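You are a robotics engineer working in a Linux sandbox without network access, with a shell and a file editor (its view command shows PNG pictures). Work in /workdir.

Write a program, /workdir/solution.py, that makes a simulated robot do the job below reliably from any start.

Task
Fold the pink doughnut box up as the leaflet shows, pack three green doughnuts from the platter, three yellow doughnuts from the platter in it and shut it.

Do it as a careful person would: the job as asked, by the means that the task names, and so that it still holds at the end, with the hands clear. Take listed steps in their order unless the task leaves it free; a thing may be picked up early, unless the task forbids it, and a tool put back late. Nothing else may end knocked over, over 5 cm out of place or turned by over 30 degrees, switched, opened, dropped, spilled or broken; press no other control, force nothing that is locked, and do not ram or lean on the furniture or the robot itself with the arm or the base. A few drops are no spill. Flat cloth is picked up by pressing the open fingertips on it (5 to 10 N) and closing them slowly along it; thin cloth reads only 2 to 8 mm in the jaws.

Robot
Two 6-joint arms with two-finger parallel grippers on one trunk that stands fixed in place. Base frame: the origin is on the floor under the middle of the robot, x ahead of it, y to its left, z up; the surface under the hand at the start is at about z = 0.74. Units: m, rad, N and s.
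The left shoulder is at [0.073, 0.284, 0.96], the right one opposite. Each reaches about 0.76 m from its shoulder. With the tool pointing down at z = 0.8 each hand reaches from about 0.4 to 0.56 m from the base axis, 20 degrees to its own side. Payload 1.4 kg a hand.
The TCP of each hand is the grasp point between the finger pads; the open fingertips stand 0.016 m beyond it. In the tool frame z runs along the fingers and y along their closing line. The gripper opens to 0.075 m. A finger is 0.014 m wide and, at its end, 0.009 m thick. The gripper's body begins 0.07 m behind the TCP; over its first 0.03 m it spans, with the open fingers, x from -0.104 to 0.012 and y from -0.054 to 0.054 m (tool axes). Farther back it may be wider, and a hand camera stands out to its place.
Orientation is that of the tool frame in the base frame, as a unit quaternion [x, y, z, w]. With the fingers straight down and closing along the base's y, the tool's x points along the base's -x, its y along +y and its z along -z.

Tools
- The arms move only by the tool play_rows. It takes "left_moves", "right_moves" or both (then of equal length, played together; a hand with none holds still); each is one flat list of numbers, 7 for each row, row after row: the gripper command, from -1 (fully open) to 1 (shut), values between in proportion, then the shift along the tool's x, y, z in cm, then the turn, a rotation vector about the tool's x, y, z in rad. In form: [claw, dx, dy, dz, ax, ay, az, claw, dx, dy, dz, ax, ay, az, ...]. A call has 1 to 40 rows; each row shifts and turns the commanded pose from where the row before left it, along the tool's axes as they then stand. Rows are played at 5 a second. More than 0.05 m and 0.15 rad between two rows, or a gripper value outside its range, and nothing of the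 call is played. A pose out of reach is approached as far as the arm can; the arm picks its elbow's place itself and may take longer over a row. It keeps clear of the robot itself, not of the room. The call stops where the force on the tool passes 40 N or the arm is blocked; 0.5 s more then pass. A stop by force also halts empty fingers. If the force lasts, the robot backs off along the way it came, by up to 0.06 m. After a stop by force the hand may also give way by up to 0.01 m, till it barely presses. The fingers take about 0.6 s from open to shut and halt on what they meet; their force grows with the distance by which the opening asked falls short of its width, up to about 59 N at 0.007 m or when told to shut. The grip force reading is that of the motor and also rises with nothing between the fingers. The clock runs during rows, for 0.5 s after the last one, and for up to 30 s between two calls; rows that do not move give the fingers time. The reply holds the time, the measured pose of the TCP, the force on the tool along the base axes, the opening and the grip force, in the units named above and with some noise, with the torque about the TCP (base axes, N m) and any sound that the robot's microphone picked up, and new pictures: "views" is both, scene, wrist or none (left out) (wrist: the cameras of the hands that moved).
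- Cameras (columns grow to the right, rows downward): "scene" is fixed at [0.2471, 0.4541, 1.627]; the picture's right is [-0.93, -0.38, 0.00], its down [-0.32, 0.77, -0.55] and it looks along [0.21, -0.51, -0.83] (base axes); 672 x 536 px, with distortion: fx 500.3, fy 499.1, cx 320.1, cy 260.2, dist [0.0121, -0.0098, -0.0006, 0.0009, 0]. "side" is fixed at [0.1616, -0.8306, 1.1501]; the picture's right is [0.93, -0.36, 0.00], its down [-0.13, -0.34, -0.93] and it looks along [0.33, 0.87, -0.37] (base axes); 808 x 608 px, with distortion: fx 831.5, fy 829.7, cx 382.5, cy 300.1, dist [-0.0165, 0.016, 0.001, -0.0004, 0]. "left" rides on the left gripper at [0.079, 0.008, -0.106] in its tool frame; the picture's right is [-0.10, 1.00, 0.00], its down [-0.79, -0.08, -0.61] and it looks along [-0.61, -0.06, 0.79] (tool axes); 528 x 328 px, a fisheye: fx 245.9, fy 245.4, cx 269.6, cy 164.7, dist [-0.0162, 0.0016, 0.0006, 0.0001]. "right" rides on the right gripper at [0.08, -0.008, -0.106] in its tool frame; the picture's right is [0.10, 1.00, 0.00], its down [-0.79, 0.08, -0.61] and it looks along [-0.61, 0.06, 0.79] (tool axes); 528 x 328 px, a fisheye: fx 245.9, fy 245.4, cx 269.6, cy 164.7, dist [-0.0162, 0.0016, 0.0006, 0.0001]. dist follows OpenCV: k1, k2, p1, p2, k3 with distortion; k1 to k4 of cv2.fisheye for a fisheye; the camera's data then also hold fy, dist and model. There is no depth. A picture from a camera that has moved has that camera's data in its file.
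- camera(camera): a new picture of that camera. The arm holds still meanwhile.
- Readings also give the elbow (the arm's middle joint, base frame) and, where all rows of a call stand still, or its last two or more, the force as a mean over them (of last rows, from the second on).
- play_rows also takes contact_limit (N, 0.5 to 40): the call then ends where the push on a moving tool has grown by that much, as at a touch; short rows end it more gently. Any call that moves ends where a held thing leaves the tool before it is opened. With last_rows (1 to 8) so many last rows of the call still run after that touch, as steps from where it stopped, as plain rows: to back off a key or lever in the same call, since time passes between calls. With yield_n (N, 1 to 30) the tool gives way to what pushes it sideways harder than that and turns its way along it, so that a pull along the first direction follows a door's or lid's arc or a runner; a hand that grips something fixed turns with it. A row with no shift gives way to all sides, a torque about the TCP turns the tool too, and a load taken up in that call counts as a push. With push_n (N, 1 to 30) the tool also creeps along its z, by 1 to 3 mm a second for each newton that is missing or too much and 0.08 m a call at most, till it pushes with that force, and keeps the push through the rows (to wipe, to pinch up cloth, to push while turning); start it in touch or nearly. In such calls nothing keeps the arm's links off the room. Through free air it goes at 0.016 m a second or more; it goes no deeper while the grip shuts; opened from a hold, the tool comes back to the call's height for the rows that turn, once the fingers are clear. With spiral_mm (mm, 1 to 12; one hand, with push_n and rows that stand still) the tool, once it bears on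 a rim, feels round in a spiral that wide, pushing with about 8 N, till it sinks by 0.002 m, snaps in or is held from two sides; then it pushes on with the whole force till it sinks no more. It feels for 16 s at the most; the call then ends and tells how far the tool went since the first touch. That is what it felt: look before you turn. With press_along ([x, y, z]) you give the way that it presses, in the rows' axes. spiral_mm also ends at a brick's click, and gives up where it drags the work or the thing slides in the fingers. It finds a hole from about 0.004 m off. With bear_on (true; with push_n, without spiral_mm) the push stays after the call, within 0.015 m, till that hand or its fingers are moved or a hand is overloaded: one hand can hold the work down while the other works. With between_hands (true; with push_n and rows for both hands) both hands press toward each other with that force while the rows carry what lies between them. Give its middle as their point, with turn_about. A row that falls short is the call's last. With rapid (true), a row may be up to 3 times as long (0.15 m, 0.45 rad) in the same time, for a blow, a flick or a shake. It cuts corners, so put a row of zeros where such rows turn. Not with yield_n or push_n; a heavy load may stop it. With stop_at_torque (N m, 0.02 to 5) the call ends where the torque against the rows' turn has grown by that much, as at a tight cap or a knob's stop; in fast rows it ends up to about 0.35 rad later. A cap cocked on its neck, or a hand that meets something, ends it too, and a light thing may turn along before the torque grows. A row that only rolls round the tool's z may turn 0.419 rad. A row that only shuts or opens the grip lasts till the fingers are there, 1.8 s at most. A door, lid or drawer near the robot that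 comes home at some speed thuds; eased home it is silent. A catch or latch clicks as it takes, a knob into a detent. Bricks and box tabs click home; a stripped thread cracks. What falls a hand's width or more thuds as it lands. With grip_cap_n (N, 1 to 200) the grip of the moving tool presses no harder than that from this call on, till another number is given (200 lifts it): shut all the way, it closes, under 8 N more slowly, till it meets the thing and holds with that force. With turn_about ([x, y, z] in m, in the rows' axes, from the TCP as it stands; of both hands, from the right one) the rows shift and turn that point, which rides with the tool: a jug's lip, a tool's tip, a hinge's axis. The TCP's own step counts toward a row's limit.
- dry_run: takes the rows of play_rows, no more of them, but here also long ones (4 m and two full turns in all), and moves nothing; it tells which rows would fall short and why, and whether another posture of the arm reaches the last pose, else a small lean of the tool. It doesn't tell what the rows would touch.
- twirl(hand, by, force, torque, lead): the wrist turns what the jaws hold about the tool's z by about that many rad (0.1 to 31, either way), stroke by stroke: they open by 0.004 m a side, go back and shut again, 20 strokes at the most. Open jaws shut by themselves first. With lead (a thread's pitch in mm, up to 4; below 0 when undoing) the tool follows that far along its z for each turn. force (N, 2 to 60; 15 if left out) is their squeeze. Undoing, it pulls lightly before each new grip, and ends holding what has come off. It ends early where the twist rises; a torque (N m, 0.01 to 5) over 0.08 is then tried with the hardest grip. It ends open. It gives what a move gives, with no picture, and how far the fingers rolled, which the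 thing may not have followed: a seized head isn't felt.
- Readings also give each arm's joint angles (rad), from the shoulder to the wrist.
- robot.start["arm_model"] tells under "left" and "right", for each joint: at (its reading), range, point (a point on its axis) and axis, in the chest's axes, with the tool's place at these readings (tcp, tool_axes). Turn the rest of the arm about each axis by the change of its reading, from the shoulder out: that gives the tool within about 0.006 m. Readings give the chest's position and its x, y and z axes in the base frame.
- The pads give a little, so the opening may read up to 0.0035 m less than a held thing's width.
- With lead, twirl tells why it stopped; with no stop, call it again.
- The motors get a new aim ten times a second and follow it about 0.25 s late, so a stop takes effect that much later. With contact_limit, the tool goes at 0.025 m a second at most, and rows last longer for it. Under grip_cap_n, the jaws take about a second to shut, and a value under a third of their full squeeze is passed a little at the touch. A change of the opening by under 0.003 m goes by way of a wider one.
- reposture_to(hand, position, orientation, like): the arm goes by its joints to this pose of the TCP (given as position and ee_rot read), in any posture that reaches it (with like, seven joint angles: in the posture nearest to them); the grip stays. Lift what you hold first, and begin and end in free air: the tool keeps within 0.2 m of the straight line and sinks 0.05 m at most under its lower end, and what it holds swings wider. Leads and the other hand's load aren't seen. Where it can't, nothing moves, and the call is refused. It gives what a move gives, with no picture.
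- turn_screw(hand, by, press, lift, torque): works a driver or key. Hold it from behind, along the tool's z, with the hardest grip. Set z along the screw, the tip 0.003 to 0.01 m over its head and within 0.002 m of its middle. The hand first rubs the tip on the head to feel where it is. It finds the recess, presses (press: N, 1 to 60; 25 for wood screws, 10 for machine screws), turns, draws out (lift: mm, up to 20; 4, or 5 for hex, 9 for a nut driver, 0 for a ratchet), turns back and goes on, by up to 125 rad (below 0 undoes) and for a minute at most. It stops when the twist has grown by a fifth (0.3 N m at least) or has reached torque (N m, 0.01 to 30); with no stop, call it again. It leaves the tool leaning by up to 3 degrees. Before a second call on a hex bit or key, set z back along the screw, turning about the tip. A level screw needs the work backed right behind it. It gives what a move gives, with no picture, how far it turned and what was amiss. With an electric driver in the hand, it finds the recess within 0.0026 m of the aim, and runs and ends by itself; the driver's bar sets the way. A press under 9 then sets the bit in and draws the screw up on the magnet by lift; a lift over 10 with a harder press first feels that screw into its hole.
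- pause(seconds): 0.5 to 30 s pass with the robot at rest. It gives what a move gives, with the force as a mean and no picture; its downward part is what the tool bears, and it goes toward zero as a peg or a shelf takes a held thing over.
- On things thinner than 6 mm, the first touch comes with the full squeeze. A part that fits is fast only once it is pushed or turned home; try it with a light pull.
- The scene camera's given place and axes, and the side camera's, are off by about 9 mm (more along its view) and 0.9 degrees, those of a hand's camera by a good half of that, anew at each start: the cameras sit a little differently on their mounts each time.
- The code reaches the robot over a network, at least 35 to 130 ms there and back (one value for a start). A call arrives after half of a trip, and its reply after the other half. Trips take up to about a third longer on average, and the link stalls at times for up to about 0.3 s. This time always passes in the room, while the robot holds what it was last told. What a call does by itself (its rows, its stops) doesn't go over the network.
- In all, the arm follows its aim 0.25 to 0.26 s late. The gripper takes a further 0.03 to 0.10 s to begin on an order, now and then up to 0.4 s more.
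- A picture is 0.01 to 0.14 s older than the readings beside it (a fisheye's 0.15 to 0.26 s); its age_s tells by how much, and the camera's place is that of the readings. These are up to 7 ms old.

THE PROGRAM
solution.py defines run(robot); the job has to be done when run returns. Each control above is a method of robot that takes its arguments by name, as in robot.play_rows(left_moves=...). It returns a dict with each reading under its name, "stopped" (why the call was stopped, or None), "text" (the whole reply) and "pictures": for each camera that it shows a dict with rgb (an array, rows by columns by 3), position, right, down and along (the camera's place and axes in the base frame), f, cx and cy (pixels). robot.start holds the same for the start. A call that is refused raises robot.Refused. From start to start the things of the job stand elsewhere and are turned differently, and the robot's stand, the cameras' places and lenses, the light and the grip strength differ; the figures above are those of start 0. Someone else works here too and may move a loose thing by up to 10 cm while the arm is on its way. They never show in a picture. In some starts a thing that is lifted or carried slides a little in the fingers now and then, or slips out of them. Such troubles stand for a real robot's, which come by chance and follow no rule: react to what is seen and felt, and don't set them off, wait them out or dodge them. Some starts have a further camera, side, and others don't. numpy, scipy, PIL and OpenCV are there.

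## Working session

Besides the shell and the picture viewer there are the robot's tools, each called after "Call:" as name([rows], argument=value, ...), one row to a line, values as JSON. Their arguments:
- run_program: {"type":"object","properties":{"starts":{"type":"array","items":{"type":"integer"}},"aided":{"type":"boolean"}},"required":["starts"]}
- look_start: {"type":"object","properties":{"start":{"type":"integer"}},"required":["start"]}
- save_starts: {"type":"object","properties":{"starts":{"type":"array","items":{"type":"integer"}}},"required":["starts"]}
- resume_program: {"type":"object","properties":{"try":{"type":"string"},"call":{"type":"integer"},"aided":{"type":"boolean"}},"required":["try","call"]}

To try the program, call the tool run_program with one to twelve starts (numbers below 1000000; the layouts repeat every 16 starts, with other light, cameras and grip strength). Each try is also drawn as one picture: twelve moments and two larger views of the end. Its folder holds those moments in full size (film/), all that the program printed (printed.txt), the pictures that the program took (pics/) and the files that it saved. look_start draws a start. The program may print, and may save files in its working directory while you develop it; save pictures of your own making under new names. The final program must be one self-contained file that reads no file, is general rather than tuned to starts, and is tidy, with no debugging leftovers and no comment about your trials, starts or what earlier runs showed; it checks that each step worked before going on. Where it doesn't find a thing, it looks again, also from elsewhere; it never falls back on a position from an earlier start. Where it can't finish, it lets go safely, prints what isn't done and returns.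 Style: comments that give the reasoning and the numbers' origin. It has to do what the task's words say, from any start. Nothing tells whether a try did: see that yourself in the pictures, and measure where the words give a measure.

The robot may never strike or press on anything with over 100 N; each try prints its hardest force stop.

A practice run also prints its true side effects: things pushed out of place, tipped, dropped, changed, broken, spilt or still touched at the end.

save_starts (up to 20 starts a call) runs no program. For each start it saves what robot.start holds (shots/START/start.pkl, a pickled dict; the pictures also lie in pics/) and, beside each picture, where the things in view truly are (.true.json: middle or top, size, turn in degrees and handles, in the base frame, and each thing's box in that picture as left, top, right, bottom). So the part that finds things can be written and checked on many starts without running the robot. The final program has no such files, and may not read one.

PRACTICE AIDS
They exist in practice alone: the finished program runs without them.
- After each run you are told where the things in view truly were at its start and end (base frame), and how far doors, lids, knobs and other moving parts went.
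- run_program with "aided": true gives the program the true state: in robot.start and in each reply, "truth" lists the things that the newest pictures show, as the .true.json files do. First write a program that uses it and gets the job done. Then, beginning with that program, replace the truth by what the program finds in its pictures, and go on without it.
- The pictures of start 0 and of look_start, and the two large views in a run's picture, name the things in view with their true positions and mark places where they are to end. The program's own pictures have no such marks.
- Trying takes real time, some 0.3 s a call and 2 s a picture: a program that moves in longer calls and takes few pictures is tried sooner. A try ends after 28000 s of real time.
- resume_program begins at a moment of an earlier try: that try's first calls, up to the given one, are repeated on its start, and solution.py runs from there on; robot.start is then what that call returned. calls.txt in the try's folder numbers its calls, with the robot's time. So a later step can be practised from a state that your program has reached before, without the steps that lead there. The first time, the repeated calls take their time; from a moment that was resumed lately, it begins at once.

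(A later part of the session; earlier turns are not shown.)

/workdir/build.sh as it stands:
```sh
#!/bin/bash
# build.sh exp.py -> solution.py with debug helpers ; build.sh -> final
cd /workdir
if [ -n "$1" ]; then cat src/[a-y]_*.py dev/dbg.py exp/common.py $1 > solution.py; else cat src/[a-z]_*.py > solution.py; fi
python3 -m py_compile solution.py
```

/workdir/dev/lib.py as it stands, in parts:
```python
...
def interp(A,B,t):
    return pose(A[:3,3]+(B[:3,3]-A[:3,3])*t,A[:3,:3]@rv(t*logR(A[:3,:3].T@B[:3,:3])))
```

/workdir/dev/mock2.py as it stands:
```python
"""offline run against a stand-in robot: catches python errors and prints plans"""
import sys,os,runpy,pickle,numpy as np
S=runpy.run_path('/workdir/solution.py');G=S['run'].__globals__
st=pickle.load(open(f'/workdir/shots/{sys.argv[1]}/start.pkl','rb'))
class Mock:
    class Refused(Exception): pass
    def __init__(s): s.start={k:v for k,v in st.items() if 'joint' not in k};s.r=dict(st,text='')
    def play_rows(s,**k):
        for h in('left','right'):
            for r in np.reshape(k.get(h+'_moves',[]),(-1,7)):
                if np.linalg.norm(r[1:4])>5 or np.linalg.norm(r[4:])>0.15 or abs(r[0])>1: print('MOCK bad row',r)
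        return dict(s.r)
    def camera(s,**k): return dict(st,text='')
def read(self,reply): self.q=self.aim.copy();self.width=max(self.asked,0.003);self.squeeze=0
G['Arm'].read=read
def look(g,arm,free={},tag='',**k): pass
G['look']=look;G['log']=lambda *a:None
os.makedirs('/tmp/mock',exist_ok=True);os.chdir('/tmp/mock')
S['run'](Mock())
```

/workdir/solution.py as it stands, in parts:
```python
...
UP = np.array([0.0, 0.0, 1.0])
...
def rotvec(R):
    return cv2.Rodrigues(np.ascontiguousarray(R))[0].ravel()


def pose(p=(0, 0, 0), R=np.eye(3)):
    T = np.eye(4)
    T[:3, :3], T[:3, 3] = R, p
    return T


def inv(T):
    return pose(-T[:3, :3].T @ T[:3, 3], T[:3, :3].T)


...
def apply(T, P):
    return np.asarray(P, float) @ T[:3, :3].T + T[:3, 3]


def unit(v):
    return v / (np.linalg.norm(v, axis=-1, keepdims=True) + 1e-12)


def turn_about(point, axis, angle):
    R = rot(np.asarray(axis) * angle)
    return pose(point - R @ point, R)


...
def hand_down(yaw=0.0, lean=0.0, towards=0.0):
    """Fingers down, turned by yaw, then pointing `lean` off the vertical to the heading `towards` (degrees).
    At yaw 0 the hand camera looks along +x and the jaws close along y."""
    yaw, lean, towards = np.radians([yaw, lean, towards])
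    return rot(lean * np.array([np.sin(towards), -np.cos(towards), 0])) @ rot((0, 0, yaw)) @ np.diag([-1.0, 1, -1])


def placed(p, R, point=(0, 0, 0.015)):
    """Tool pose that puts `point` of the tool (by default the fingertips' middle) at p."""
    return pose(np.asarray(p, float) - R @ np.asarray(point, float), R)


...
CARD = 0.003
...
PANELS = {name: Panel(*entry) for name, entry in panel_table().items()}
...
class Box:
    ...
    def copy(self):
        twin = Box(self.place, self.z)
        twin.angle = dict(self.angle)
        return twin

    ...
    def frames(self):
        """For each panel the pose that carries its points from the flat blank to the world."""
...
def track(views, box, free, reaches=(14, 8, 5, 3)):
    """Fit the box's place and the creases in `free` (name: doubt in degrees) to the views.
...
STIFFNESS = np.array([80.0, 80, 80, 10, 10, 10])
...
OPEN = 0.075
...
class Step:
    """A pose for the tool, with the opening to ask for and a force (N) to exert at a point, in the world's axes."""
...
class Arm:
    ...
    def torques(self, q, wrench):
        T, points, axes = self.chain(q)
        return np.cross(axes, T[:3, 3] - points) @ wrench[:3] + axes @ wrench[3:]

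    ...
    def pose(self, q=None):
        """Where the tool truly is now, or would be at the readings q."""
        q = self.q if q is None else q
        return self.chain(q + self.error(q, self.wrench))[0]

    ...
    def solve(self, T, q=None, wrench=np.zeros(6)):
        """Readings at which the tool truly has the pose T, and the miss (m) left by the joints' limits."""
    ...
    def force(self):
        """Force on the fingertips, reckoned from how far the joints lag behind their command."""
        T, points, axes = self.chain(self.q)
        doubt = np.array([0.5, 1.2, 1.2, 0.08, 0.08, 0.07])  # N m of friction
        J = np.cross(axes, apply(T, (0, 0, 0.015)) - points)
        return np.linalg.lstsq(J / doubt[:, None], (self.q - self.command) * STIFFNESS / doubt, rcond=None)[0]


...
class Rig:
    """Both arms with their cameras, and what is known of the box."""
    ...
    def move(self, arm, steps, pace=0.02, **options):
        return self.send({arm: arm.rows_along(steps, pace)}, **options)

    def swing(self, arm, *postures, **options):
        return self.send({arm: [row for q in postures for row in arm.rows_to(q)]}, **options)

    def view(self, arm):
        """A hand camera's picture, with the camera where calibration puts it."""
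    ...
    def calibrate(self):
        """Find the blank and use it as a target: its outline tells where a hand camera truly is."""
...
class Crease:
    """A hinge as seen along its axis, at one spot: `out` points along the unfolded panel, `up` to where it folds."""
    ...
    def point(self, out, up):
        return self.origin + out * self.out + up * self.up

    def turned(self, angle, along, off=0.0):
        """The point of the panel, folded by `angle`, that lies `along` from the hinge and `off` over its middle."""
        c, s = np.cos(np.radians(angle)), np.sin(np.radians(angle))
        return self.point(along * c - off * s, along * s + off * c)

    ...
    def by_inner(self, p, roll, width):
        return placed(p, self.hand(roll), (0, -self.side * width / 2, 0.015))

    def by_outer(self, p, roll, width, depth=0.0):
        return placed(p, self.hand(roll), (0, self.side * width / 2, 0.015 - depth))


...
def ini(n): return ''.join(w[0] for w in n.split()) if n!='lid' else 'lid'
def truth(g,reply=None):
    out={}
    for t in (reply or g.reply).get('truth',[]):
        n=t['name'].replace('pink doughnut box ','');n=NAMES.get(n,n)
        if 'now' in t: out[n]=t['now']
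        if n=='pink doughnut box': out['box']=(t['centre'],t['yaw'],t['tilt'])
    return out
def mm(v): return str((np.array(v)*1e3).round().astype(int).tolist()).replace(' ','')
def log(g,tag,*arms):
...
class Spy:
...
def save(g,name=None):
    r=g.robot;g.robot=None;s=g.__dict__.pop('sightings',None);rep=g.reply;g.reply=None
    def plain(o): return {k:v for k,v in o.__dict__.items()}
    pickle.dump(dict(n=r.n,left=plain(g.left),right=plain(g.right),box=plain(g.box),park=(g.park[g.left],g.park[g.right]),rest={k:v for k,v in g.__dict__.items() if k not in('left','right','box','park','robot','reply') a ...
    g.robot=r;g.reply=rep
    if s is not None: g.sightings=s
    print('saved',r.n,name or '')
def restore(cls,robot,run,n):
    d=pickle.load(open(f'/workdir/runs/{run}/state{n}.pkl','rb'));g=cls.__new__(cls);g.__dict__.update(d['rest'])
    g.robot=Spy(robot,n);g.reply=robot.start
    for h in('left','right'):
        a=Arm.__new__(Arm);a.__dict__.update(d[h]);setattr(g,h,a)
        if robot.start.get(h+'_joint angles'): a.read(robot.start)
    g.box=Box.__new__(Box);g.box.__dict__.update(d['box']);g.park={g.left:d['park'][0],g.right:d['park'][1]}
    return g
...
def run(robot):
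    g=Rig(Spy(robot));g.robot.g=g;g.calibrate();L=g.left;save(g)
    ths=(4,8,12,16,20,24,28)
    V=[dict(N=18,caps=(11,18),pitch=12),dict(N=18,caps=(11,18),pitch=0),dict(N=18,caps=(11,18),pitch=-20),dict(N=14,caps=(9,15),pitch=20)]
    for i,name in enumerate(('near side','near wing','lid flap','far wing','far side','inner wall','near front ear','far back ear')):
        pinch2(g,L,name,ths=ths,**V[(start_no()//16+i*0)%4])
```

Call:
run_program(starts=[14,30,46,62], aided=true)

```text
start 14: the program ran to its end; ended at 128 s after 49 calls; force stops 0; side effects: none; picture: runs/040_start14/film.png
truly, at the start (base frame, m): pink doughnut box middle [0.449, 0.243, 0.741], turned -5.0 degrees; green doughnut middle [0.445, -0.131, 0.755], turned -69.0 degrees; pink doughnut box inside top [0.449, 0.245, 0.743], turned -5.0 degrees; green doughnut middle [0.385, -0.039, 0.755], turned 78.0 degrees; green doughnut middle [0.537, -0.07, 0.755], turned 2.0 degrees; yellow doughnut middle [0.522, -0.147, 0.755], turned 73.0 degrees; yellow doughnut middle [0.369, -0.115, 0.755], turned 149.0 degrees; yellow doughnut middle [0.461, -0.055, 0.755], turned -140.0 degrees; pink doughnut box left front ear middle [0.307, 0.148, 0.741], turned to -0.0 degrees (shut 90.0, open 0.0); pink doughnut box left side middle [0.316, 0.255, 0.741], turned to 0.0 degrees (shut 90.0, open 0.0); pink doughnut box front wall middle [0.44, 0.138, 0.741], turned to -0.0 degrees (shut 90.0, open 0.0); pink doughnut box wall top middle [0.437, 0.11, 0.741], turned to -0.0 degrees (shut 90.0, open 0.0); pink doughnut box inner wall middle [0.435, 0.083, 0.741], turned to -0.0 degrees (shut 90.0, open 0.0); platter middle [0.453, -0.093, 0.746], turned -102.0 degrees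; pink doughnut box left back ear middle [0.326, 0.361, 0.741], turned to 0.0 degrees (shut 90.0, open 0.0); pink doughnut box back wall middle [0.459, 0.349, 0.741], turned to -0.0 degrees (shut 90.0, open 0.0)
truly, at the end (base frame, m): pink doughnut box middle [0.448, 0.244, 0.742], turned -4.0 degrees; green doughnut middle [0.445, -0.131, 0.755], turned -69.0 degrees; pink doughnut box inside top [0.448, 0.246, 0.743], turned -4.0 degrees; green doughnut middle [0.385, -0.039, 0.755], turned 78.0 degrees; green doughnut middle [0.537, -0.07, 0.755], turned 2.0 degrees; yellow doughnut middle [0.522, -0.147, 0.755], turned 73.0 degrees; yellow doughnut middle [0.369, -0.115, 0.755], turned 149.0 degrees; yellow doughnut middle [0.461, -0.055, 0.755], turned -140.0 degrees; pink doughnut box left front ear middle [0.307, 0.148, 0.747], turned to 5.9 degrees (shut 90.0, open 0.0); pink doughnut box left side middle [0.315, 0.255, 0.744], turned to 6.0 degrees (shut 90.0, open 0.0); pink doughnut box front wall middle [0.439, 0.138, 0.742], turned to 0.1 degrees (shut 90.0, open 0.0); pink doughnut box wall top middle [0.437, 0.111, 0.742], turned to 0.1 degrees (shut 90.0, open 0.0); pink doughnut box inner wall middle [0.435, 0.083, 0.742], turned to -0.1 degrees (shut 90.0, open 0.0); pink doughnut box left back ear middle [0.323, 0.36, 0.744], turned to 0.1 degrees (shut 90.0, open 0.0); pink doughnut box back wall middle [0.456, 0.35, 0.742], turned to -0.0 degrees (shut 90.0, open 0.0); pink doughnut box right front ear middle [0.572, 0.127, 0.742], turned to 0.0 degrees (shut 90.0, open 0.0)
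truly, parts that move: pink doughnut box left front ear turns from 90 (shut) to 0 (open) degrees: -0 at the start, -0 to 26.4 on the way, 5.9 at the end; pink doughnut box left side turns from 90 (shut) to 0 (open) degrees: 0 at the start, 0 to 29.3 on the way, 6 at the end; pink doughnut box front wall turns from 90 (shut) to 0 (open) degrees: -0 at the start, -0.1 to 0.1 on the way, 0.1 at the end; pink doughnut box wall top turns from 90 (shut) to 0 (open) degrees: -0 at the start, -0 to 13.1 on the way, 0.1 at the end; pink doughnut box inner wall turns from 90 (shut) to 0 (open) degrees: -0 at the start, -0.4 to 13.1 on the way, -0.1 at the end; pink doughnut box left back ear turns from 90 (shut) to 0 (open) degrees: 0 at the start, 0 to 0.1 on the way, 0.1 at the end; pink doughnut box back wall turns from 90 (shut) to 0 (open) degrees: -0 at the start, -0.1 to 0.1 on the way, -0 at the end; pink doughnut box left lid wing turns from 90 (shut) to 0 (open) degrees: 0 at the start, 0 to 30.1 on the way, 9 at the end
saved 14 
ns N18 (11, 18) p12 [w64 g8 F20 a-2] [w64 g7 F21 a1] [w59 g10 F19 a20]  => 8.7
nw N18 (11, 18) p12 [w59 g10 F21 a-2] [w60 g10 F22 a0] [w55 g11 F20 a19]  => 9.0
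lf out of reach
fw N18 (11, 18) p12 [w68 g10 F18 a-2] [w68 g9 F20 a1] [w62 g10 F19 a16]  => 9.3
fs out of reach
iw N18 (11, 18) p12 [w66 g7 F17 a-2] [w63 g11 F15 a1] [w55 g10 F13 a19]  => -0.4
nfe N18 (11, 18) p12 [w64 g5 F19 a-2] [w62 g8 F15 a1] [w52 g12 F12 a24]  => 5.9
fbe out of reach

start 30: the program ran to its end; ended at 175 s after 70 calls; force stops 0; side effects: none; picture: runs/040_start30/film.png
truly, at the start (base frame, m): pink doughnut box middle [0.449, 0.243, 0.741], turned -5.0 degrees; green doughnut middle [0.445, -0.131, 0.755], turned -69.0 degrees; pink doughnut box inside top [0.449, 0.245, 0.743], turned -5.0 degrees; green doughnut middle [0.385, -0.039, 0.755], turned 78.0 degrees; green doughnut middle [0.537, -0.07, 0.755], turned 2.0 degrees; yellow doughnut middle [0.522, -0.147, 0.755], turned 73.0 degrees; yellow doughnut middle [0.369, -0.115, 0.755], turned 149.0 degrees; yellow doughnut middle [0.461, -0.055, 0.755], turned -140.0 degrees; purple t-shirt middle [0.425, -0.473, 0.77]; pink doughnut box left front ear middle [0.307, 0.148, 0.741], turned to -0.0 degrees (shut 90.0, open 0.0); pink doughnut box left side middle [0.316, 0.255, 0.741], turned to 0.0 degrees (shut 90.0, open 0.0); washing basket middle [0.42, -0.465, 0.762], turned -90.0 degrees; pink doughnut box front wall middle [0.44, 0.138, 0.741], turned to -0.0 degrees (shut 90.0, open 0.0); pink doughnut box wall top middle [0.437, 0.11, 0.741], turned to -0.0 degrees (shut 90.0, open 0.0); pink doughnut box inner wall middle [0.435, 0.083, 0.741], turned to -0.0 degrees (shut 90.0, open 0.0); pink doughnut box left back ear middle [0.326, 0.361, 0.741], turned to 0.0 degrees (shut 90.0, open 0.0)
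truly, at the end (base frame, m): pink doughnut box middle [0.441, 0.235, 0.742], turned -5.0 degrees; green doughnut middle [0.445, -0.131, 0.755], turned -69.0 degrees; pink doughnut box inside top [0.441, 0.237, 0.743], turned -5.0 degrees; green doughnut middle [0.385, -0.039, 0.755], turned 78.0 degrees; green doughnut middle [0.537, -0.07, 0.755], turned 2.0 degrees; yellow doughnut middle [0.522, -0.147, 0.755], turned 73.0 degrees; yellow doughnut middle [0.369, -0.115, 0.755], turned 149.0 degrees; yellow doughnut middle [0.461, -0.055, 0.755], turned -140.0 degrees; pink doughnut box right back ear middle [0.583, 0.327, 0.747], turned to 6.3 degrees (shut 90.0, open 0.0); pink doughnut box right side middle [0.574, 0.222, 0.744], turned to 6.8 degrees (shut 90.0, open 0.0); pink doughnut box back wall middle [0.451, 0.341, 0.742], turned to 0.0 degrees (shut 90.0, open 0.0); pink doughnut box right lid wing middle [0.584, 0.433, 0.744], turned to 7.3 degrees (shut 90.0, open 0.0); pink doughnut box lid middle [0.461, 0.441, 0.742], turned to -0.0 degrees (shut 90.0, open 0.0); pink doughnut box right front ear middle [0.564, 0.115, 0.744], turned to 0.1 degrees (shut 90.0, open 0.0); box leaflet middle [0.761, 0.179, 0.873], turned -80.0 degrees; pink doughnut box front wall middle [0.431, 0.129, 0.742], turned to -0.0 degrees (shut 90.0, open 0.0)
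truly, parts that move: pink doughnut box left front ear turns from 90 (shut) to 0 (open) degrees: -0 at the start, -0 to 30.2 on the way, 9 at the end; pink doughnut box left side turns from 90 (shut) to 0 (open) degrees: 0 at the start, -0.1 to 4 on the way, 0.7 at the end; pink doughnut box front wall turns from 90 (shut) to 0 (open) degrees: -0 at the start, -0.2 to 0.1 on the way, -0 at the end; pink doughnut box wall top turns from 90 (shut) to 0 (open) degrees: -0 at the start, -0 to 13.4 on the way, 0.6 at the end; pink doughnut box inner wall turns from 90 (shut) to 0 (open) degrees: -0 at the start, -0.2 to 13.2 on the way, -0.2 at the end; pink doughnut box left back ear turns from 90 (shut) to 0 (open) degrees: 0 at the start, 0 to 0.1 on the way, 0 at the end; pink doughnut box left lid wing turns from 90 (shut) to 0 (open) degrees: 0 at the start, 0 to 8.1 on the way, 8.1 at the end; pink doughnut box back wall turns from 90 (shut) to 0 (open) degrees: -0 at the start, -0.1 to 0.1 on the way, 0 at the end
saved 14 
ns N18 (11, 18) p0 [w62 g8 F20 a-2] [w61 g6 F20 a1] [w42 g0 F17 a19]  => 1.0
nw N18 (11, 18) p0 [w57 g7 F21 a-2] [w57 g8 F22 a0] [w42 g0 F18 a18]  => 8.1
lf N18 (11, 18) p0 [w64 g6 F17 a-2] [w62 g10 F14 a0] [w52 g11 F12 a18]  => 9.9
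fw N18 (11, 18) p0 [w64 g7 F18 a-2] [w63 g10 F19 a1] [w59 g12 F18 a16]  => 8.5
fs N18 (11, 18) p0 [w66 g14 F18 a-2] [w66 g12 F18 a1] [w62 g11 F17 a18]  => 8.2
iw N18 (11, 18) p0 [w64 g14 F18 a-2] [w64 g9 F16 a1] [w51 g13 F13 a20]  => -0.2
nfe N18 (11, 18) p0 [w69 g10 F18 a-2] [w69 g9 F15 a2] [w61 g7 F14 a23]  => 9.0
fbe N18 (11, 18) p0 [w66 g5 F20 a-2] [w62 g10 F16 a1] [w46 g14 F12 a23]  => 6.3

start 46: the program ran to its end; ended at 164 s after 66 calls; force stops 0; side effects: none; picture: runs/040_start46/film.png
truly, at the start (base frame, m): pink doughnut box middle [0.449, 0.244, 0.741], turned -5.0 degrees; green doughnut middle [0.445, -0.131, 0.755], turned -69.0 degrees; pink doughnut box inside top [0.449, 0.245, 0.743], turned -5.0 degrees; green doughnut middle [0.385, -0.039, 0.755], turned 78.0 degrees; green doughnut middle [0.537, -0.07, 0.755], turned 2.0 degrees; yellow doughnut middle [0.522, -0.147, 0.755], turned 73.0 degrees; yellow doughnut middle [0.369, -0.115, 0.755], turned 149.0 degrees; yellow doughnut middle [0.461, -0.054, 0.755], turned -140.0 degrees; pink doughnut box left front ear middle [0.307, 0.148, 0.741], turned to -0.0 degrees (shut 90.0, open 0.0); pink doughnut box wall top middle [0.437, 0.11, 0.741], turned to -0.0 degrees (shut 90.0, open 0.0); pink doughnut box inner wall middle [0.435, 0.083, 0.741], turned to -0.0 degrees (shut 90.0, open 0.0); pink doughnut box front wall middle [0.44, 0.138, 0.741], turned to -0.0 degrees (shut 90.0, open 0.0); pink doughnut box left side middle [0.316, 0.255, 0.741], turned to 0.0 degrees (shut 90.0, open 0.0); purple t-shirt middle [0.425, -0.473, 0.77]; washing basket middle [0.42, -0.465, 0.762], turned -90.0 degrees; pink doughnut box left back ear middle [0.326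, 0.361, 0.741], turned to 0.0 degrees (shut 90.0, open 0.0)
truly, at the end (base frame, m): pink doughnut box middle [0.438, 0.249, 0.742], turned -4.0 degrees; green doughnut middle [0.445, -0.131, 0.755], turned -69.0 degrees; pink doughnut box inside top [0.438, 0.251, 0.743], turned -4.0 degrees; green doughnut middle [0.385, -0.039, 0.755], turned 78.0 degrees; green doughnut middle [0.537, -0.07, 0.755], turned 2.0 degrees; yellow doughnut middle [0.522, -0.147, 0.755], turned 73.0 degrees; yellow doughnut middle [0.369, -0.115, 0.755], turned 149.0 degrees; yellow doughnut middle [0.461, -0.054, 0.755], turned -140.0 degrees; pink doughnut box right back ear middle [0.579, 0.344, 0.745], turned to 6.8 degrees (shut 90.0, open 0.0); pink doughnut box right side middle [0.571, 0.239, 0.742], turned to 0.0 degrees (shut 90.0, open 0.0); pink doughnut box back wall middle [0.446, 0.355, 0.742], turned to 0.0 degrees (shut 90.0, open 0.0); pink doughnut box right lid wing middle [0.577, 0.45, 0.742], turned to -0.1 degrees (shut 90.0, open 0.0); pink doughnut box right front ear middle [0.562, 0.132, 0.742], turned to 0.2 degrees (shut 90.0, open 0.0); pink doughnut box lid middle [0.454, 0.456, 0.742], turned to 0.0 degrees (shut 90.0, open 0.0); box leaflet middle [0.751, 0.181, 0.873], turned -78.0 degrees; pink doughnut box front wall middle [0.429, 0.143, 0.742], turned to -0.0 degrees (shut 90.0, open 0.0)
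truly, parts that move: pink doughnut box left front ear turns from 90 (shut) to 0 (open) degrees: -0 at the start, -0 to -0 on the way, 0 at the end; pink doughnut box wall top turns from 90 (shut) to 0 (open) degrees: -0 at the start, -0 to 12.6 on the way, 0.5 at the end; pink doughnut box inner wall turns from 90 (shut) to 0 (open) degrees: -0 at the start, -0.3 to 12.4 on the way, -0.3 at the end; pink doughnut box front wall turns from 90 (shut) to 0 (open) degrees: -0 at the start, -0.1 to -0 on the way, -0 at the end; pink doughnut box left side turns from 90 (shut) to 0 (open) degrees: 0 at the start, 0 to 3.8 on the way, 0.6 at the end; pink doughnut box left back ear turns from 90 (shut) to 0 (open) degrees: 0 at the start, 0 to 0 on the way, 0 at the end; pink doughnut box left lid wing turns from 90 (shut) to 0 (open) degrees: 0 at the start, 0 to 3.8 on the way, 0.5 at the end; pink doughnut box back wall turns from 90 (shut) to 0 (open) degrees: -0 at the start, -0.1 to 0.1 on the way, 0 at the end
saved 14 
ns N18 (11, 18) p-20 [w59 g12 F19 a-2] [w59 g11 F19 a1] [w32 g0 F15 a18]  => 0.5
nw N18 (11, 18) p-20 [w54 g10 F18 a-2] [w53 g9 F17 a0] [w28 g0 F14 a17]  => 0.4
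lf N18 (11, 18) p-20 [w61 g10 F17 a-2] [w61 g9 F18 a0] [w32 g0 F11 a16]  => 0.1
fw N18 (11, 18) p-20 [w66 g10 F17 a-2] [w66 g9 F16 a-1] [w51 g8 F12 a2]  => 0.7
fs N18 (11, 18) p-20 [w58 g0 F17 a-1] [w43 g0 F16 a2] [w0 g21 F15 a16]  => 0.1
iw N18 (11, 18) p-20 [w67 g6 F17 a-1] [w64 g9 F18 a1] [w53 g9 F11 a20]  => -0.3
  TXT 58 left hand out of reach, approached as far as the arm can: row 2 (row 2: the arm would meet the robot's body; short by 0.007 m and 0.0 rad)
nfe N18 (11, 18) p-20 [w75 g0 F0 a-2] STOP => 0.0
fbe N18 (11, 18) p-20 [w55 g10 F17 a-2] [w55 g10 F16 a2] [w48 g13 F12 a25]  => 6.8

start 62: the program ran to its end; ended at 111 s after 42 calls; force stops 0; side effects: none; picture: runs/040_start62/film.png
truly, at the start (base frame, m): pink doughnut box middle [0.449, 0.243, 0.741], turned -5.0 degrees; green doughnut middle [0.445, -0.131, 0.755], turned -69.0 degrees; pink doughnut box inside top [0.449, 0.245, 0.743], turned -5.0 degrees; green doughnut middle [0.385, -0.039, 0.755], turned 78.0 degrees; green doughnut middle [0.537, -0.07, 0.755], turned 2.0 degrees; yellow doughnut middle [0.522, -0.147, 0.755], turned 73.0 degrees; yellow doughnut middle [0.369, -0.115, 0.755], turned 149.0 degrees; yellow doughnut middle [0.461, -0.055, 0.755], turned -140.0 degrees; purple t-shirt middle [0.425, -0.473, 0.77]; pink doughnut box left front ear middle [0.307, 0.148, 0.741], turned to -0.0 degrees (shut 90.0, open 0.0); washing basket middle [0.42, -0.465, 0.762], turned -90.0 degrees; pink doughnut box left side middle [0.316, 0.255, 0.741], turned to 0.0 degrees (shut 90.0, open 0.0); pink doughnut box wall top middle [0.437, 0.11, 0.741], turned to -0.0 degrees (shut 90.0, open 0.0); pink doughnut box front wall middle [0.44, 0.138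, 0.741], turned to -0.0 degrees (shut 90.0, open 0.0); pink doughnut box inner wall middle [0.435, 0.083, 0.741], turned to -0.0 degrees (shut 90.0, open 0.0); pink doughnut box left back ear middle [0.326, 0.361, 0.741], turned to 0.0 degrees (shut 90.0, open 0.0)
truly, at the end (base frame, m): pink doughnut box middle [0.444, 0.246, 0.742], turned -5.0 degrees; green doughnut middle [0.445, -0.131, 0.755], turned -69.0 degrees; pink doughnut box inside top [0.444, 0.247, 0.743], turned -5.0 degrees; green doughnut middle [0.385, -0.039, 0.755], turned 78.0 degrees; green doughnut middle [0.537, -0.07, 0.755], turned 2.0 degrees; yellow doughnut middle [0.522, -0.147, 0.755], turned 73.0 degrees; yellow doughnut middle [0.369, -0.115, 0.755], turned 149.0 degrees; yellow doughnut middle [0.461, -0.055, 0.755], turned -140.0 degrees; pink doughnut box left front ear middle [0.3, 0.152, 0.744], turned to 5.7 degrees (shut 90.0, open 0.0); pink doughnut box left side middle [0.311, 0.258, 0.742], turned to -0.0 degrees (shut 90.0, open 0.0); pink doughnut box front wall middle [0.434, 0.14, 0.742], turned to 0.1 degrees (shut 90.0, open 0.0); pink doughnut box wall top middle [0.431, 0.112, 0.742], turned to -0.1 degrees (shut 90.0, open 0.0); pink doughnut box inner wall middle [0.428, 0.085, 0.742], turned to 0.1 degrees (shut 90.0, open 0.0); pink doughnut box left back ear middle [0.321, 0.364, 0.742], turned to 0.0 degrees (shut 90.0, open 0.0); pink doughnut box back wall middle [0.454, 0.351, 0.742], turned to -0.0 degrees (shut 90.0, open 0.0); pink doughnut box right front ear middle [0.566, 0.126, 0.742], turned to 0.0 degrees (shut 90.0, open 0.0)
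truly, parts that move: pink doughnut box left front ear turns from 90 (shut) to 0 (open) degrees: -0 at the start, -0 to 26.3 on the way, 5.7 at the end; pink doughnut box left side turns from 90 (shut) to 0 (open) degrees: 0 at the start, -0.1 to 3.2 on the way, -0 at the end; pink doughnut box wall top turns from 90 (shut) to 0 (open) degrees: -0 at the start, -0.1 to -0 on the way, -0.1 at the end; pink doughnut box front wall turns from 90 (shut) to 0 (open) degrees: -0 at the start, -0 to 0.1 on the way, 0.1 at the end; pink doughnut box inner wall turns from 90 (shut) to 0 (open) degrees: -0 at the start, -0 to 0.1 on the way, 0.1 at the end; pink doughnut box left back ear turns from 90 (shut) to 0 (open) degrees: 0 at the start, 0 to 0.1 on the way, 0 at the end; pink doughnut box left lid wing turns from 90 (shut) to 0 (open) degrees: 0 at the start, 0 to 3 on the way, 0.2 at the end; pink doughnut box back wall turns from 90 (shut) to 0 (open) degrees: -0 at the start, -0.1 to -0 on the way, -0 at the end
saved 14 
ns N14 (9, 15) p20 [w61 g11 F15 a-2] [w60 g8 F17 a1] [w40 g0 F14 a20]  => 0.1
nw N14 (9, 15) p20 [w58 g10 F16 a-1] [w57 g9 F18 a1] [w27 g0 F15 a17]  => 0.1
lf out of reach
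fw N14 (9, 15) p20 [w67 g7 F14 a-2] [w67 g7 F15 a0] [w42 g0 F14 a15]  => 0.2
fs out of reach
iw out of reach
nfe N14 (9, 15) p20 [w66 g6 F14 a-2] [w62 g8 F12 a2] [w51 g11 F10 a23]  => 5.7
fbe out of reach
```

```bash
cd /workdir
cat > exp/common.py <<'EOF'
def start_no(): return int(os.getcwd().split('start')[-1])
def look(g,arm,free={},quiet=False):
    v=g.view(arm);t=truth(g);b0=g.box.copy()
    for n in b0.angle:
        if n in t: b0.angle[n]=t[n]
    b,sh,d=track([v],b0,free,(20,12,7,4,3))
    if sh<0.55 or not quiet: print('  look',f'{sh:.2f}',mm(apply(inv(g.box.T),b.T[:3,3])[:2]),f'{np.degrees(b.place[2]-g.box.place[2]):.0f}',' '.join(f'{ini(n)}={b.angle[n]:.0f}+-{d[n]:.0f}({t.get(n)})' for n in free))
    if sh>0.45: g.box=b
    if 'box' in t:
        tp=np.r_[t['box'][0][:2],np.radians(t['box'][1])]
        if not hasattr(g,'bias'): g.bias=g.box.place-tp
        if np.linalg.norm((g.box.place-tp-g.bias)[:2])>0.008 or abs((g.box.place-tp-g.bias)[2])>0.04: print('  OFF TRUTH',mm(g.box.place-tp-g.bias));g.box.place=tp+g.bias
    for n in b0.angle:
        if n in t: g.box.angle[n]=t[n]
def best(arm,options,make):
    out=[]
    for o in options:
        q=None;m=0;marg=9
        for st in make(*o):
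            q,e=arm.solve(st.T,q,st.wrench);m=max(m,e);c=q+arm.torques(q,st.wrench)/STIFFNESS;marg=min(marg,(c-arm.range[:,0]).min(),(arm.range[:,1]-c).min())
        out.append((m*100-min(marg,0.25),o,m,marg))
    out.sort(key=lambda x:x[0]);return out[0]
def goto(g,arm,T,width=None,top=0.11,**k):
    if width is not None: arm.asked=width
    A=arm.pose(arm.aim);top=g.box.z+top;qs=[]
    far=np.linalg.norm(A[:2,3]-T[:2,3])>0.03 or np.linalg.norm(rotvec(A[:3,:3].T@T[:3,:3]))>0.5
    if far and A[2,3]<top-0.01: B=A.copy();B[2,3]=top;qs.append(arm.solve(B,arm.aim)[0])
    q=arm.solve(T)[0]
    if far and T[2,3]<top-0.01: B=T.copy();B[2,3]=top;qs.append(arm.solve(B,q)[0])
    return g.swing(arm,*qs,q,**k)
def note(arm): return f' [w{arm.width*1e3:.0f} g{arm.squeeze:.0f} F{arm.force()[2]:.0f}]'
def tip(arm): return apply(arm.pose(),(0,0,0.015))
def sn(a): return np.sin(np.radians(a))
def cs(a): return np.cos(np.radians(a))
def slide(g,arm,xy,F=6):
    def mk(yaw):
        R=hand_down(np.degrees(g.box.place[2])+yaw);p=apply(g.box.T,(0,0,CARD));d=np.r_[np.array(xy)-g.box.place[:2],0];pull=unit(d)*0.35*(F+0.6)
        return [Step(placed(p+0.07*UP,R),0.06),Step(placed(p+0.008*UP,R)),Step(placed(p,R),None,-F*UP,p),Step(placed(p,R),None,pull-F*UP,p),Step(placed(p+d,R),None,pull-F*UP,p+d),Step(placed(p+d,R),None,-F*UP,p+d),Step(placed(p+d+0.004*UP,R)),Step(placed(p+d+0.07*UP,R))]
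    S=mk(*best(arm,[(0,),(90,),(-90,)],mk)[1])
    goto(g,arm,S[0].T,0.06,rest=0);g.move(arm,S[1:],pace=0.012,rest=2,picture=True);g.box.place[:2]=xy;look(g,arm)
def pinch_steps(c,th0,top,d0,N=18,pitch=9,M=0.4,push=3,L=None):
    L=L or c.length;hc=L*sn(th0);Lc=L*cs(th0);a0=-2.5
    def S(d,a,w,F,ask,at,push=0,z=0):
        p=c.point(-d,CARD/2+z+max(0,0.007*sn(a)));T=c.by_inner(p,a,w)
        T=turn_about(p,T[:3,1],np.radians(pitch))@T;T[2,3]+=0.007*abs(sn(pitch))
        return Step(T,ask,-F*c.up-push*c.out,p+at*c.out)
    w0=min(OPEN,d0+Lc+0.008);w=d0+Lc-0.002
    pre=[S(d0,a0,w0,0,w0,0,z=0.06),S(d0,a0,w0,0,w0,0,z=0.008),S(d0,a0,w0,3,w0,w0/2),S(d0,a0,w0,8,w0,w0/2)]
    grab=[S(d0,a0,w0,F,w0,w0/2) for F in((N+8)/2,N-2,N)]+[S(w-Lc,a0,w,N,0,0.4*w)]
    roll=[]
    for t in np.arange(th0+4,top+1,4):
        w-=0.0005;ez=L*sn(t)-CARD;D=np.hypot(w,hc);d=np.sqrt(D*D-ez*ez)-L*cs(t);a=np.degrees(np.arcsin(ez/D)-np.arctan2(hc,w))
        F=N*np.interp(t,(24,44),(1,0.7))
        roll.append(S(d,a,w,F,0,-0.004-min(1,(t-th0)/15)*M/F*np.interp(t,(24,44),(1,0.6)),push*cs(a)**4*np.interp(t,(24,44),(1,0))))
    wo=min(OPEN,w+0.02)
    off=[S(d,a,wo,4,wo,0),S(d,a*0.7,wo,0,wo,0,z=0.02),S(d+0.02,0,wo,0,wo,0,z=0.07)]
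    return pre,grab,roll,off
def pinch(g,arm,name,top=44,along=0,peek=False,th0=None,**k):
    th0=max(0,g.box.angle[name]) if th0 is None else th0;d0=min(0.021,0.069-(k.get('L') or PANELS[name].length)*cs(th0))
    sc,o,m,marg=best(arm,[(along,sd) for sd in(1,-1)],lambda al,sd:(lambda P:[P[0][-1],P[2][-1]])(pinch_steps(Crease(g.box,name,al,sd),th0,top,d0,**k)))
    if m>0.01: print('pinch',ini(name),'out of reach',m);return
    goto(g,arm,pinch_steps(Crease(g.box,name,*o),th0,top,d0,**k)[0][0].T,OPEN,rest=2,picture=True);look(g,arm,quiet=True)
    c=Crease(g.box,name,*o);pre,grab,roll,off=pinch_steps(c,th0,top,d0,**k)
    ok=g.move(arm,pre[:2],rest=0) and g.move(arm,pre[2:],pace=0.005,rest=0)
    e=tip(arm)-apply(pre[-1].T,(0,0,0.015));c.origin+=e-(e@c.out)*c.out
    pre,grab,roll,off=pinch_steps(c,th0,top,d0-e@c.out,**k);s=f'pinch {ini(name)} {o[1]} m{marg:.1f} e{e@c.out*1e3:.0f}'
    ok=ok and g.move(arm,grab,rest=2,grip_cap_n=11);s+=note(arm)
    ok=ok and g.move(arm,roll[:1],rest=0) and g.move(arm,roll[1:],rest=8,grip_cap_n=18,picture=peek);s+=note(arm)
    if peek: log(g,'top',arm)
    g.move(arm,off,rest=2,picture=True,grip_cap_n=200);look(g,arm,{name:10},quiet=True);print(s,'' if ok else 'STOP','=>',g.box.angle[name])
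def wof(th,a,so): return (CARD+so*cs(th-a))/sn(th-a)
def thof(w,a,so): return a+np.degrees(np.arctan2(so,w)+np.arcsin(min(1,CARD/np.hypot(w,so))))
def kept(top): return 0.68*(top-14.5)
def fold_steps(c,th0,top,F=4,M=0.28,L=None):
    L=L or c.length;a=-3 if th0<30 else 0
    so=min(0.024,L*sn(th0)-(0 if th0<22 else 0.004))
    def S(th,a,w,F,ask,up=0,out=0,M=M):
        return Step(c.by_outer(c.turned(th,L,-CARD/2)+up*c.up+out*c.out,a,w,so),ask,-F*c.up,c.point(-M/max(F,1),0))
    w=min(0.062,wof(th0,a,so));wo=min(OPEN,w+0.016)
    pre=[S(th0,a,wo,0,wo,0.06,0.008),S(th0,a,wo,0,wo,0.004,0.008),S(th0,a,wo,F if th0<22 else 0,wo,0,0.008,M=0)]
    go=[]
    for x in np.linspace(w,CARD,max(1,int((w-CARD)/0.0033))+1):
        th=thof(x,a,so);go.append(S(th,a,x,F,max(0,x-min(0.007,0.55/np.hypot(x,so)/8400))))
    go[-1].width=0
    go+=[S(t,t-90,CARD,F,0) for t in np.linspace(90,top,2+int((top-90)/6))[1:]]
    t1=kept(top)
    off=[S(t,t-90,CARD,F/2,0,M=0.1) for t in np.linspace(top,max(t1,85),2+int((top-85)/7))[1:]]
    off+=[S(t1,0,0.03,0,0.03,0.002,0.013),S(t1,0,0.03,0,0.03,0.07,0.013)]
    return pre,go,off
def fold(g,arm,name,top,along=0,hold=3,peek=False,th0=None,**k):
    th0=g.box.angle[name] if th0 is None else th0
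    sc,o,m,marg=best(arm,[(along,sd) for sd in(1,-1)],lambda al,sd:(lambda P:[P[0][-1],P[1][-3],P[1][-1]])(fold_steps(Crease(g.box,name,al,sd),th0,top,**k)))
    if m>0.02: print('fold',ini(name),'out of reach',m);return
    pre,go,off=fold_steps(Crease(g.box,name,*o),th0,top,**k)
    goto(g,arm,pre[0].T,pre[0].width,rest=1)
    ok=g.move(arm,pre[1:],pace=0.012,rest=0) and g.move(arm,go,rest=hold*5,picture=peek);s=f'fold {ini(name)} {o[1]} m{marg:.1f} {th0:.0f}>{top}'+note(arm)
    if peek: log(g,'top',arm)
    g.move(arm,off,rest=2,picture=True);g.box.angle[name]=kept(top);look(g,arm,{name:10});print(s,'' if ok else 'STOP','=>',g.box.angle[name])
def twist_steps(box,name,side,top,F=8,reach=0.036,depth=0.026,inside=0.04):
    p=PANELS[name];th0=box.angle[name];b=box.copy();sx=np.sign(p.hinge[0]);sy=p.out[1]
    def S(th,s,ask,F=0,up=0):
        b.angle[name]=th;b.angle[p.parent]=s;fr=b.frames()[name]
        at=apply(fr,(sx*(0.155-depth+up),sy*(0.079+reach),CARD/2));z=-sx*fr[:3,0];y=side*fr[:3,2]
        return Step(placed(at,np.array([np.cross(y,z),y,z]).T),ask,-F*UP,apply(b.T,(sx*0.103,sy*(0.079-inside),0)))
    s0=box.angle[p.parent];s1=min(85,max(s0,80))
    pre=[S(th0,s0,0.035,up=depth+0.035),S(th0,s0,0.035)]
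    go=[S(th0,s0,0),S(th0,s0,0),S(th0,s0,0),S(th0,s1,0,F/2),S(th0,s1,0,F)]+[S(t,s1,0,F) for t in np.linspace(th0,top,20)[1:]]
    t1=kept(top);off=[S(t,s1,0,F) for t in np.linspace(top,t1,8)[1:]]+[S(t1,s0,0),S(t1,s0,0.025),S(t1,s0,0.025,up=depth+0.04)]
    return pre,go,off
def twist(g,arm,name,top=138,hold=3,peek=False,**k):
    sc,o,m,marg=best(arm,[(1,),(-1,)],lambda sd:(lambda P:[P[0][-1],P[1][12],P[1][-1]])(twist_steps(g.box,name,sd,top,**k)))
    if m>0.02: print('twist',ini(name),'out of reach',m);return
    pre,go,off=twist_steps(g.box,name,*o,top,**k);goto(g,arm,pre[0].T,pre[0].width,rest=2,picture=True);look(g,arm,quiet=True)
    pre,go,off=twist_steps(g.box,name,*o,top,**k);ok=g.move(arm,pre,pace=0.012,rest=1)
    if peek: ok=ok and g.move(arm,go[:11],picture=True);log(g,'third',arm);go=go[11:]
    ok=ok and g.move(arm,go,rest=hold*5,picture=peek);s=f'twist {ini(name)} {o[0]} m{marg:.1f} >{top}'+note(arm)
    if peek: log(g,'top',arm)
    g.move(arm,off,rest=2,picture=True);g.box.angle[name]=kept(top);look(g,arm,{name:10});print(s,'' if ok else 'STOP','=>',g.box.angle[name])
def crease(g,arm,name,top,**k):
    for i in range(3):
        pinch(g,arm,name)
        if g.box.angle[name]>11: break
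    else: return
    fold(g,arm,name,top,**k)
EOF
cat > exp/e4.py <<'EOF'
def run(robot):
    g=Rig(Spy(robot));g.robot.g=g;g.calibrate();L=g.left;save(g)
    slide(g,L,(0.415,0.225))
    crease(g,L,'near side',135,peek=True)
    crease(g,L,'far side',135,peek=True)
    save(g)
    k=[dict(F=8,inside=0.04),dict(F=5,inside=0.06)][start_no()//16%2]
    for n in('near front ear','far front ear','far back ear','near back ear'): twist(g,L,n,peek=True,**k)
    save(g)
EOF
./build.sh exp/e4.py; cat > /tmp/m.py <<'EOF'
import re
s=open('/workdir/solution.py').read()
s=s.replace("g=Rig(Spy(robot));g.robot.g=g;g.calibrate();L=g.left;save(g)","g=restore(Rig,robot,'040_start14',14);L=g.left")
open('/tmp/sol.py','w').write(s)
EOF
sed -i "s#runpy.run_path('/workdir/solution.py')#(os.system('python3 /tmp/m.py'),runpy.run_path('/tmp/sol.py'))[1]#" dev/mock2.py; cp /tmp/m.py dev/m.py; sed -i 's#/tmp/m.py#/workdir/dev/m.py#' dev/mock2.py
sed -i "s/^def look(g,arm,free={},tag='',\*\*k): pass/def look(g,arm,free={},tag='',**k):\n    for n in free:\n        if g.box.angle[n]<5: g.box.angle[n]=18/" dev/mock2.py; python3 dev/mock2.py 14
```

```text
pinch ns 1 m0.5 e0 [w3 g0 F19] [w3 g0 F13]  => 18
fold ns 1 m0.1 18>135 [w3 g0 F4]  => 81.94000000000001
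pinch fs 1 m0.4 e-0 [w3 g0 F17] [w3 g0 F9]  => 18
fold fs -1 m0.4 18>135 [w3 g0 F3]  => 81.94000000000001
saved 38 Traceback (most recent call last):
  File "/workdir/dev/mock2.py", line 21, in <module>
    S['run'](Mock())
    ~~~~~~~~^^^^^^^^
  File "/tmp/sol.py", line 847, in run
    k=[dict(F=8,inside=0.04),dict(F=5,inside=0.06)][start_no()//16%2]
                                                    ~~~~~~~~^^
  File "/tmp/sol.py", line 717, in start_no
    def start_no(): return int(os.getcwd().split('start')[-1])
                           ~~~^^^^^^^^^^^^^^^^^^^^^^^^^^^^^^^^
ValueError: invalid literal for int() with base 10: '/tmp/mock'
```

```bash
cd /workdir; sed -i "s#/tmp/mock#/tmp/mock_start0#g" dev/mock2.py; python3 dev/mock2.py 14 | tail -n 6
```

```text
saved 38 
twist nfe 1 m0.7 >138 [w3 g0 F6]  => 83.98
twist ffe 1 m0.1 >138 [w3 g0 F8]  => 83.98
twist fbe -1 m0.2 >138 [w3 g0 F8]  => 83.98
twist nbe -1 m0.6 >138 [w3 g0 F6]  => 83.98
saved 62 
```

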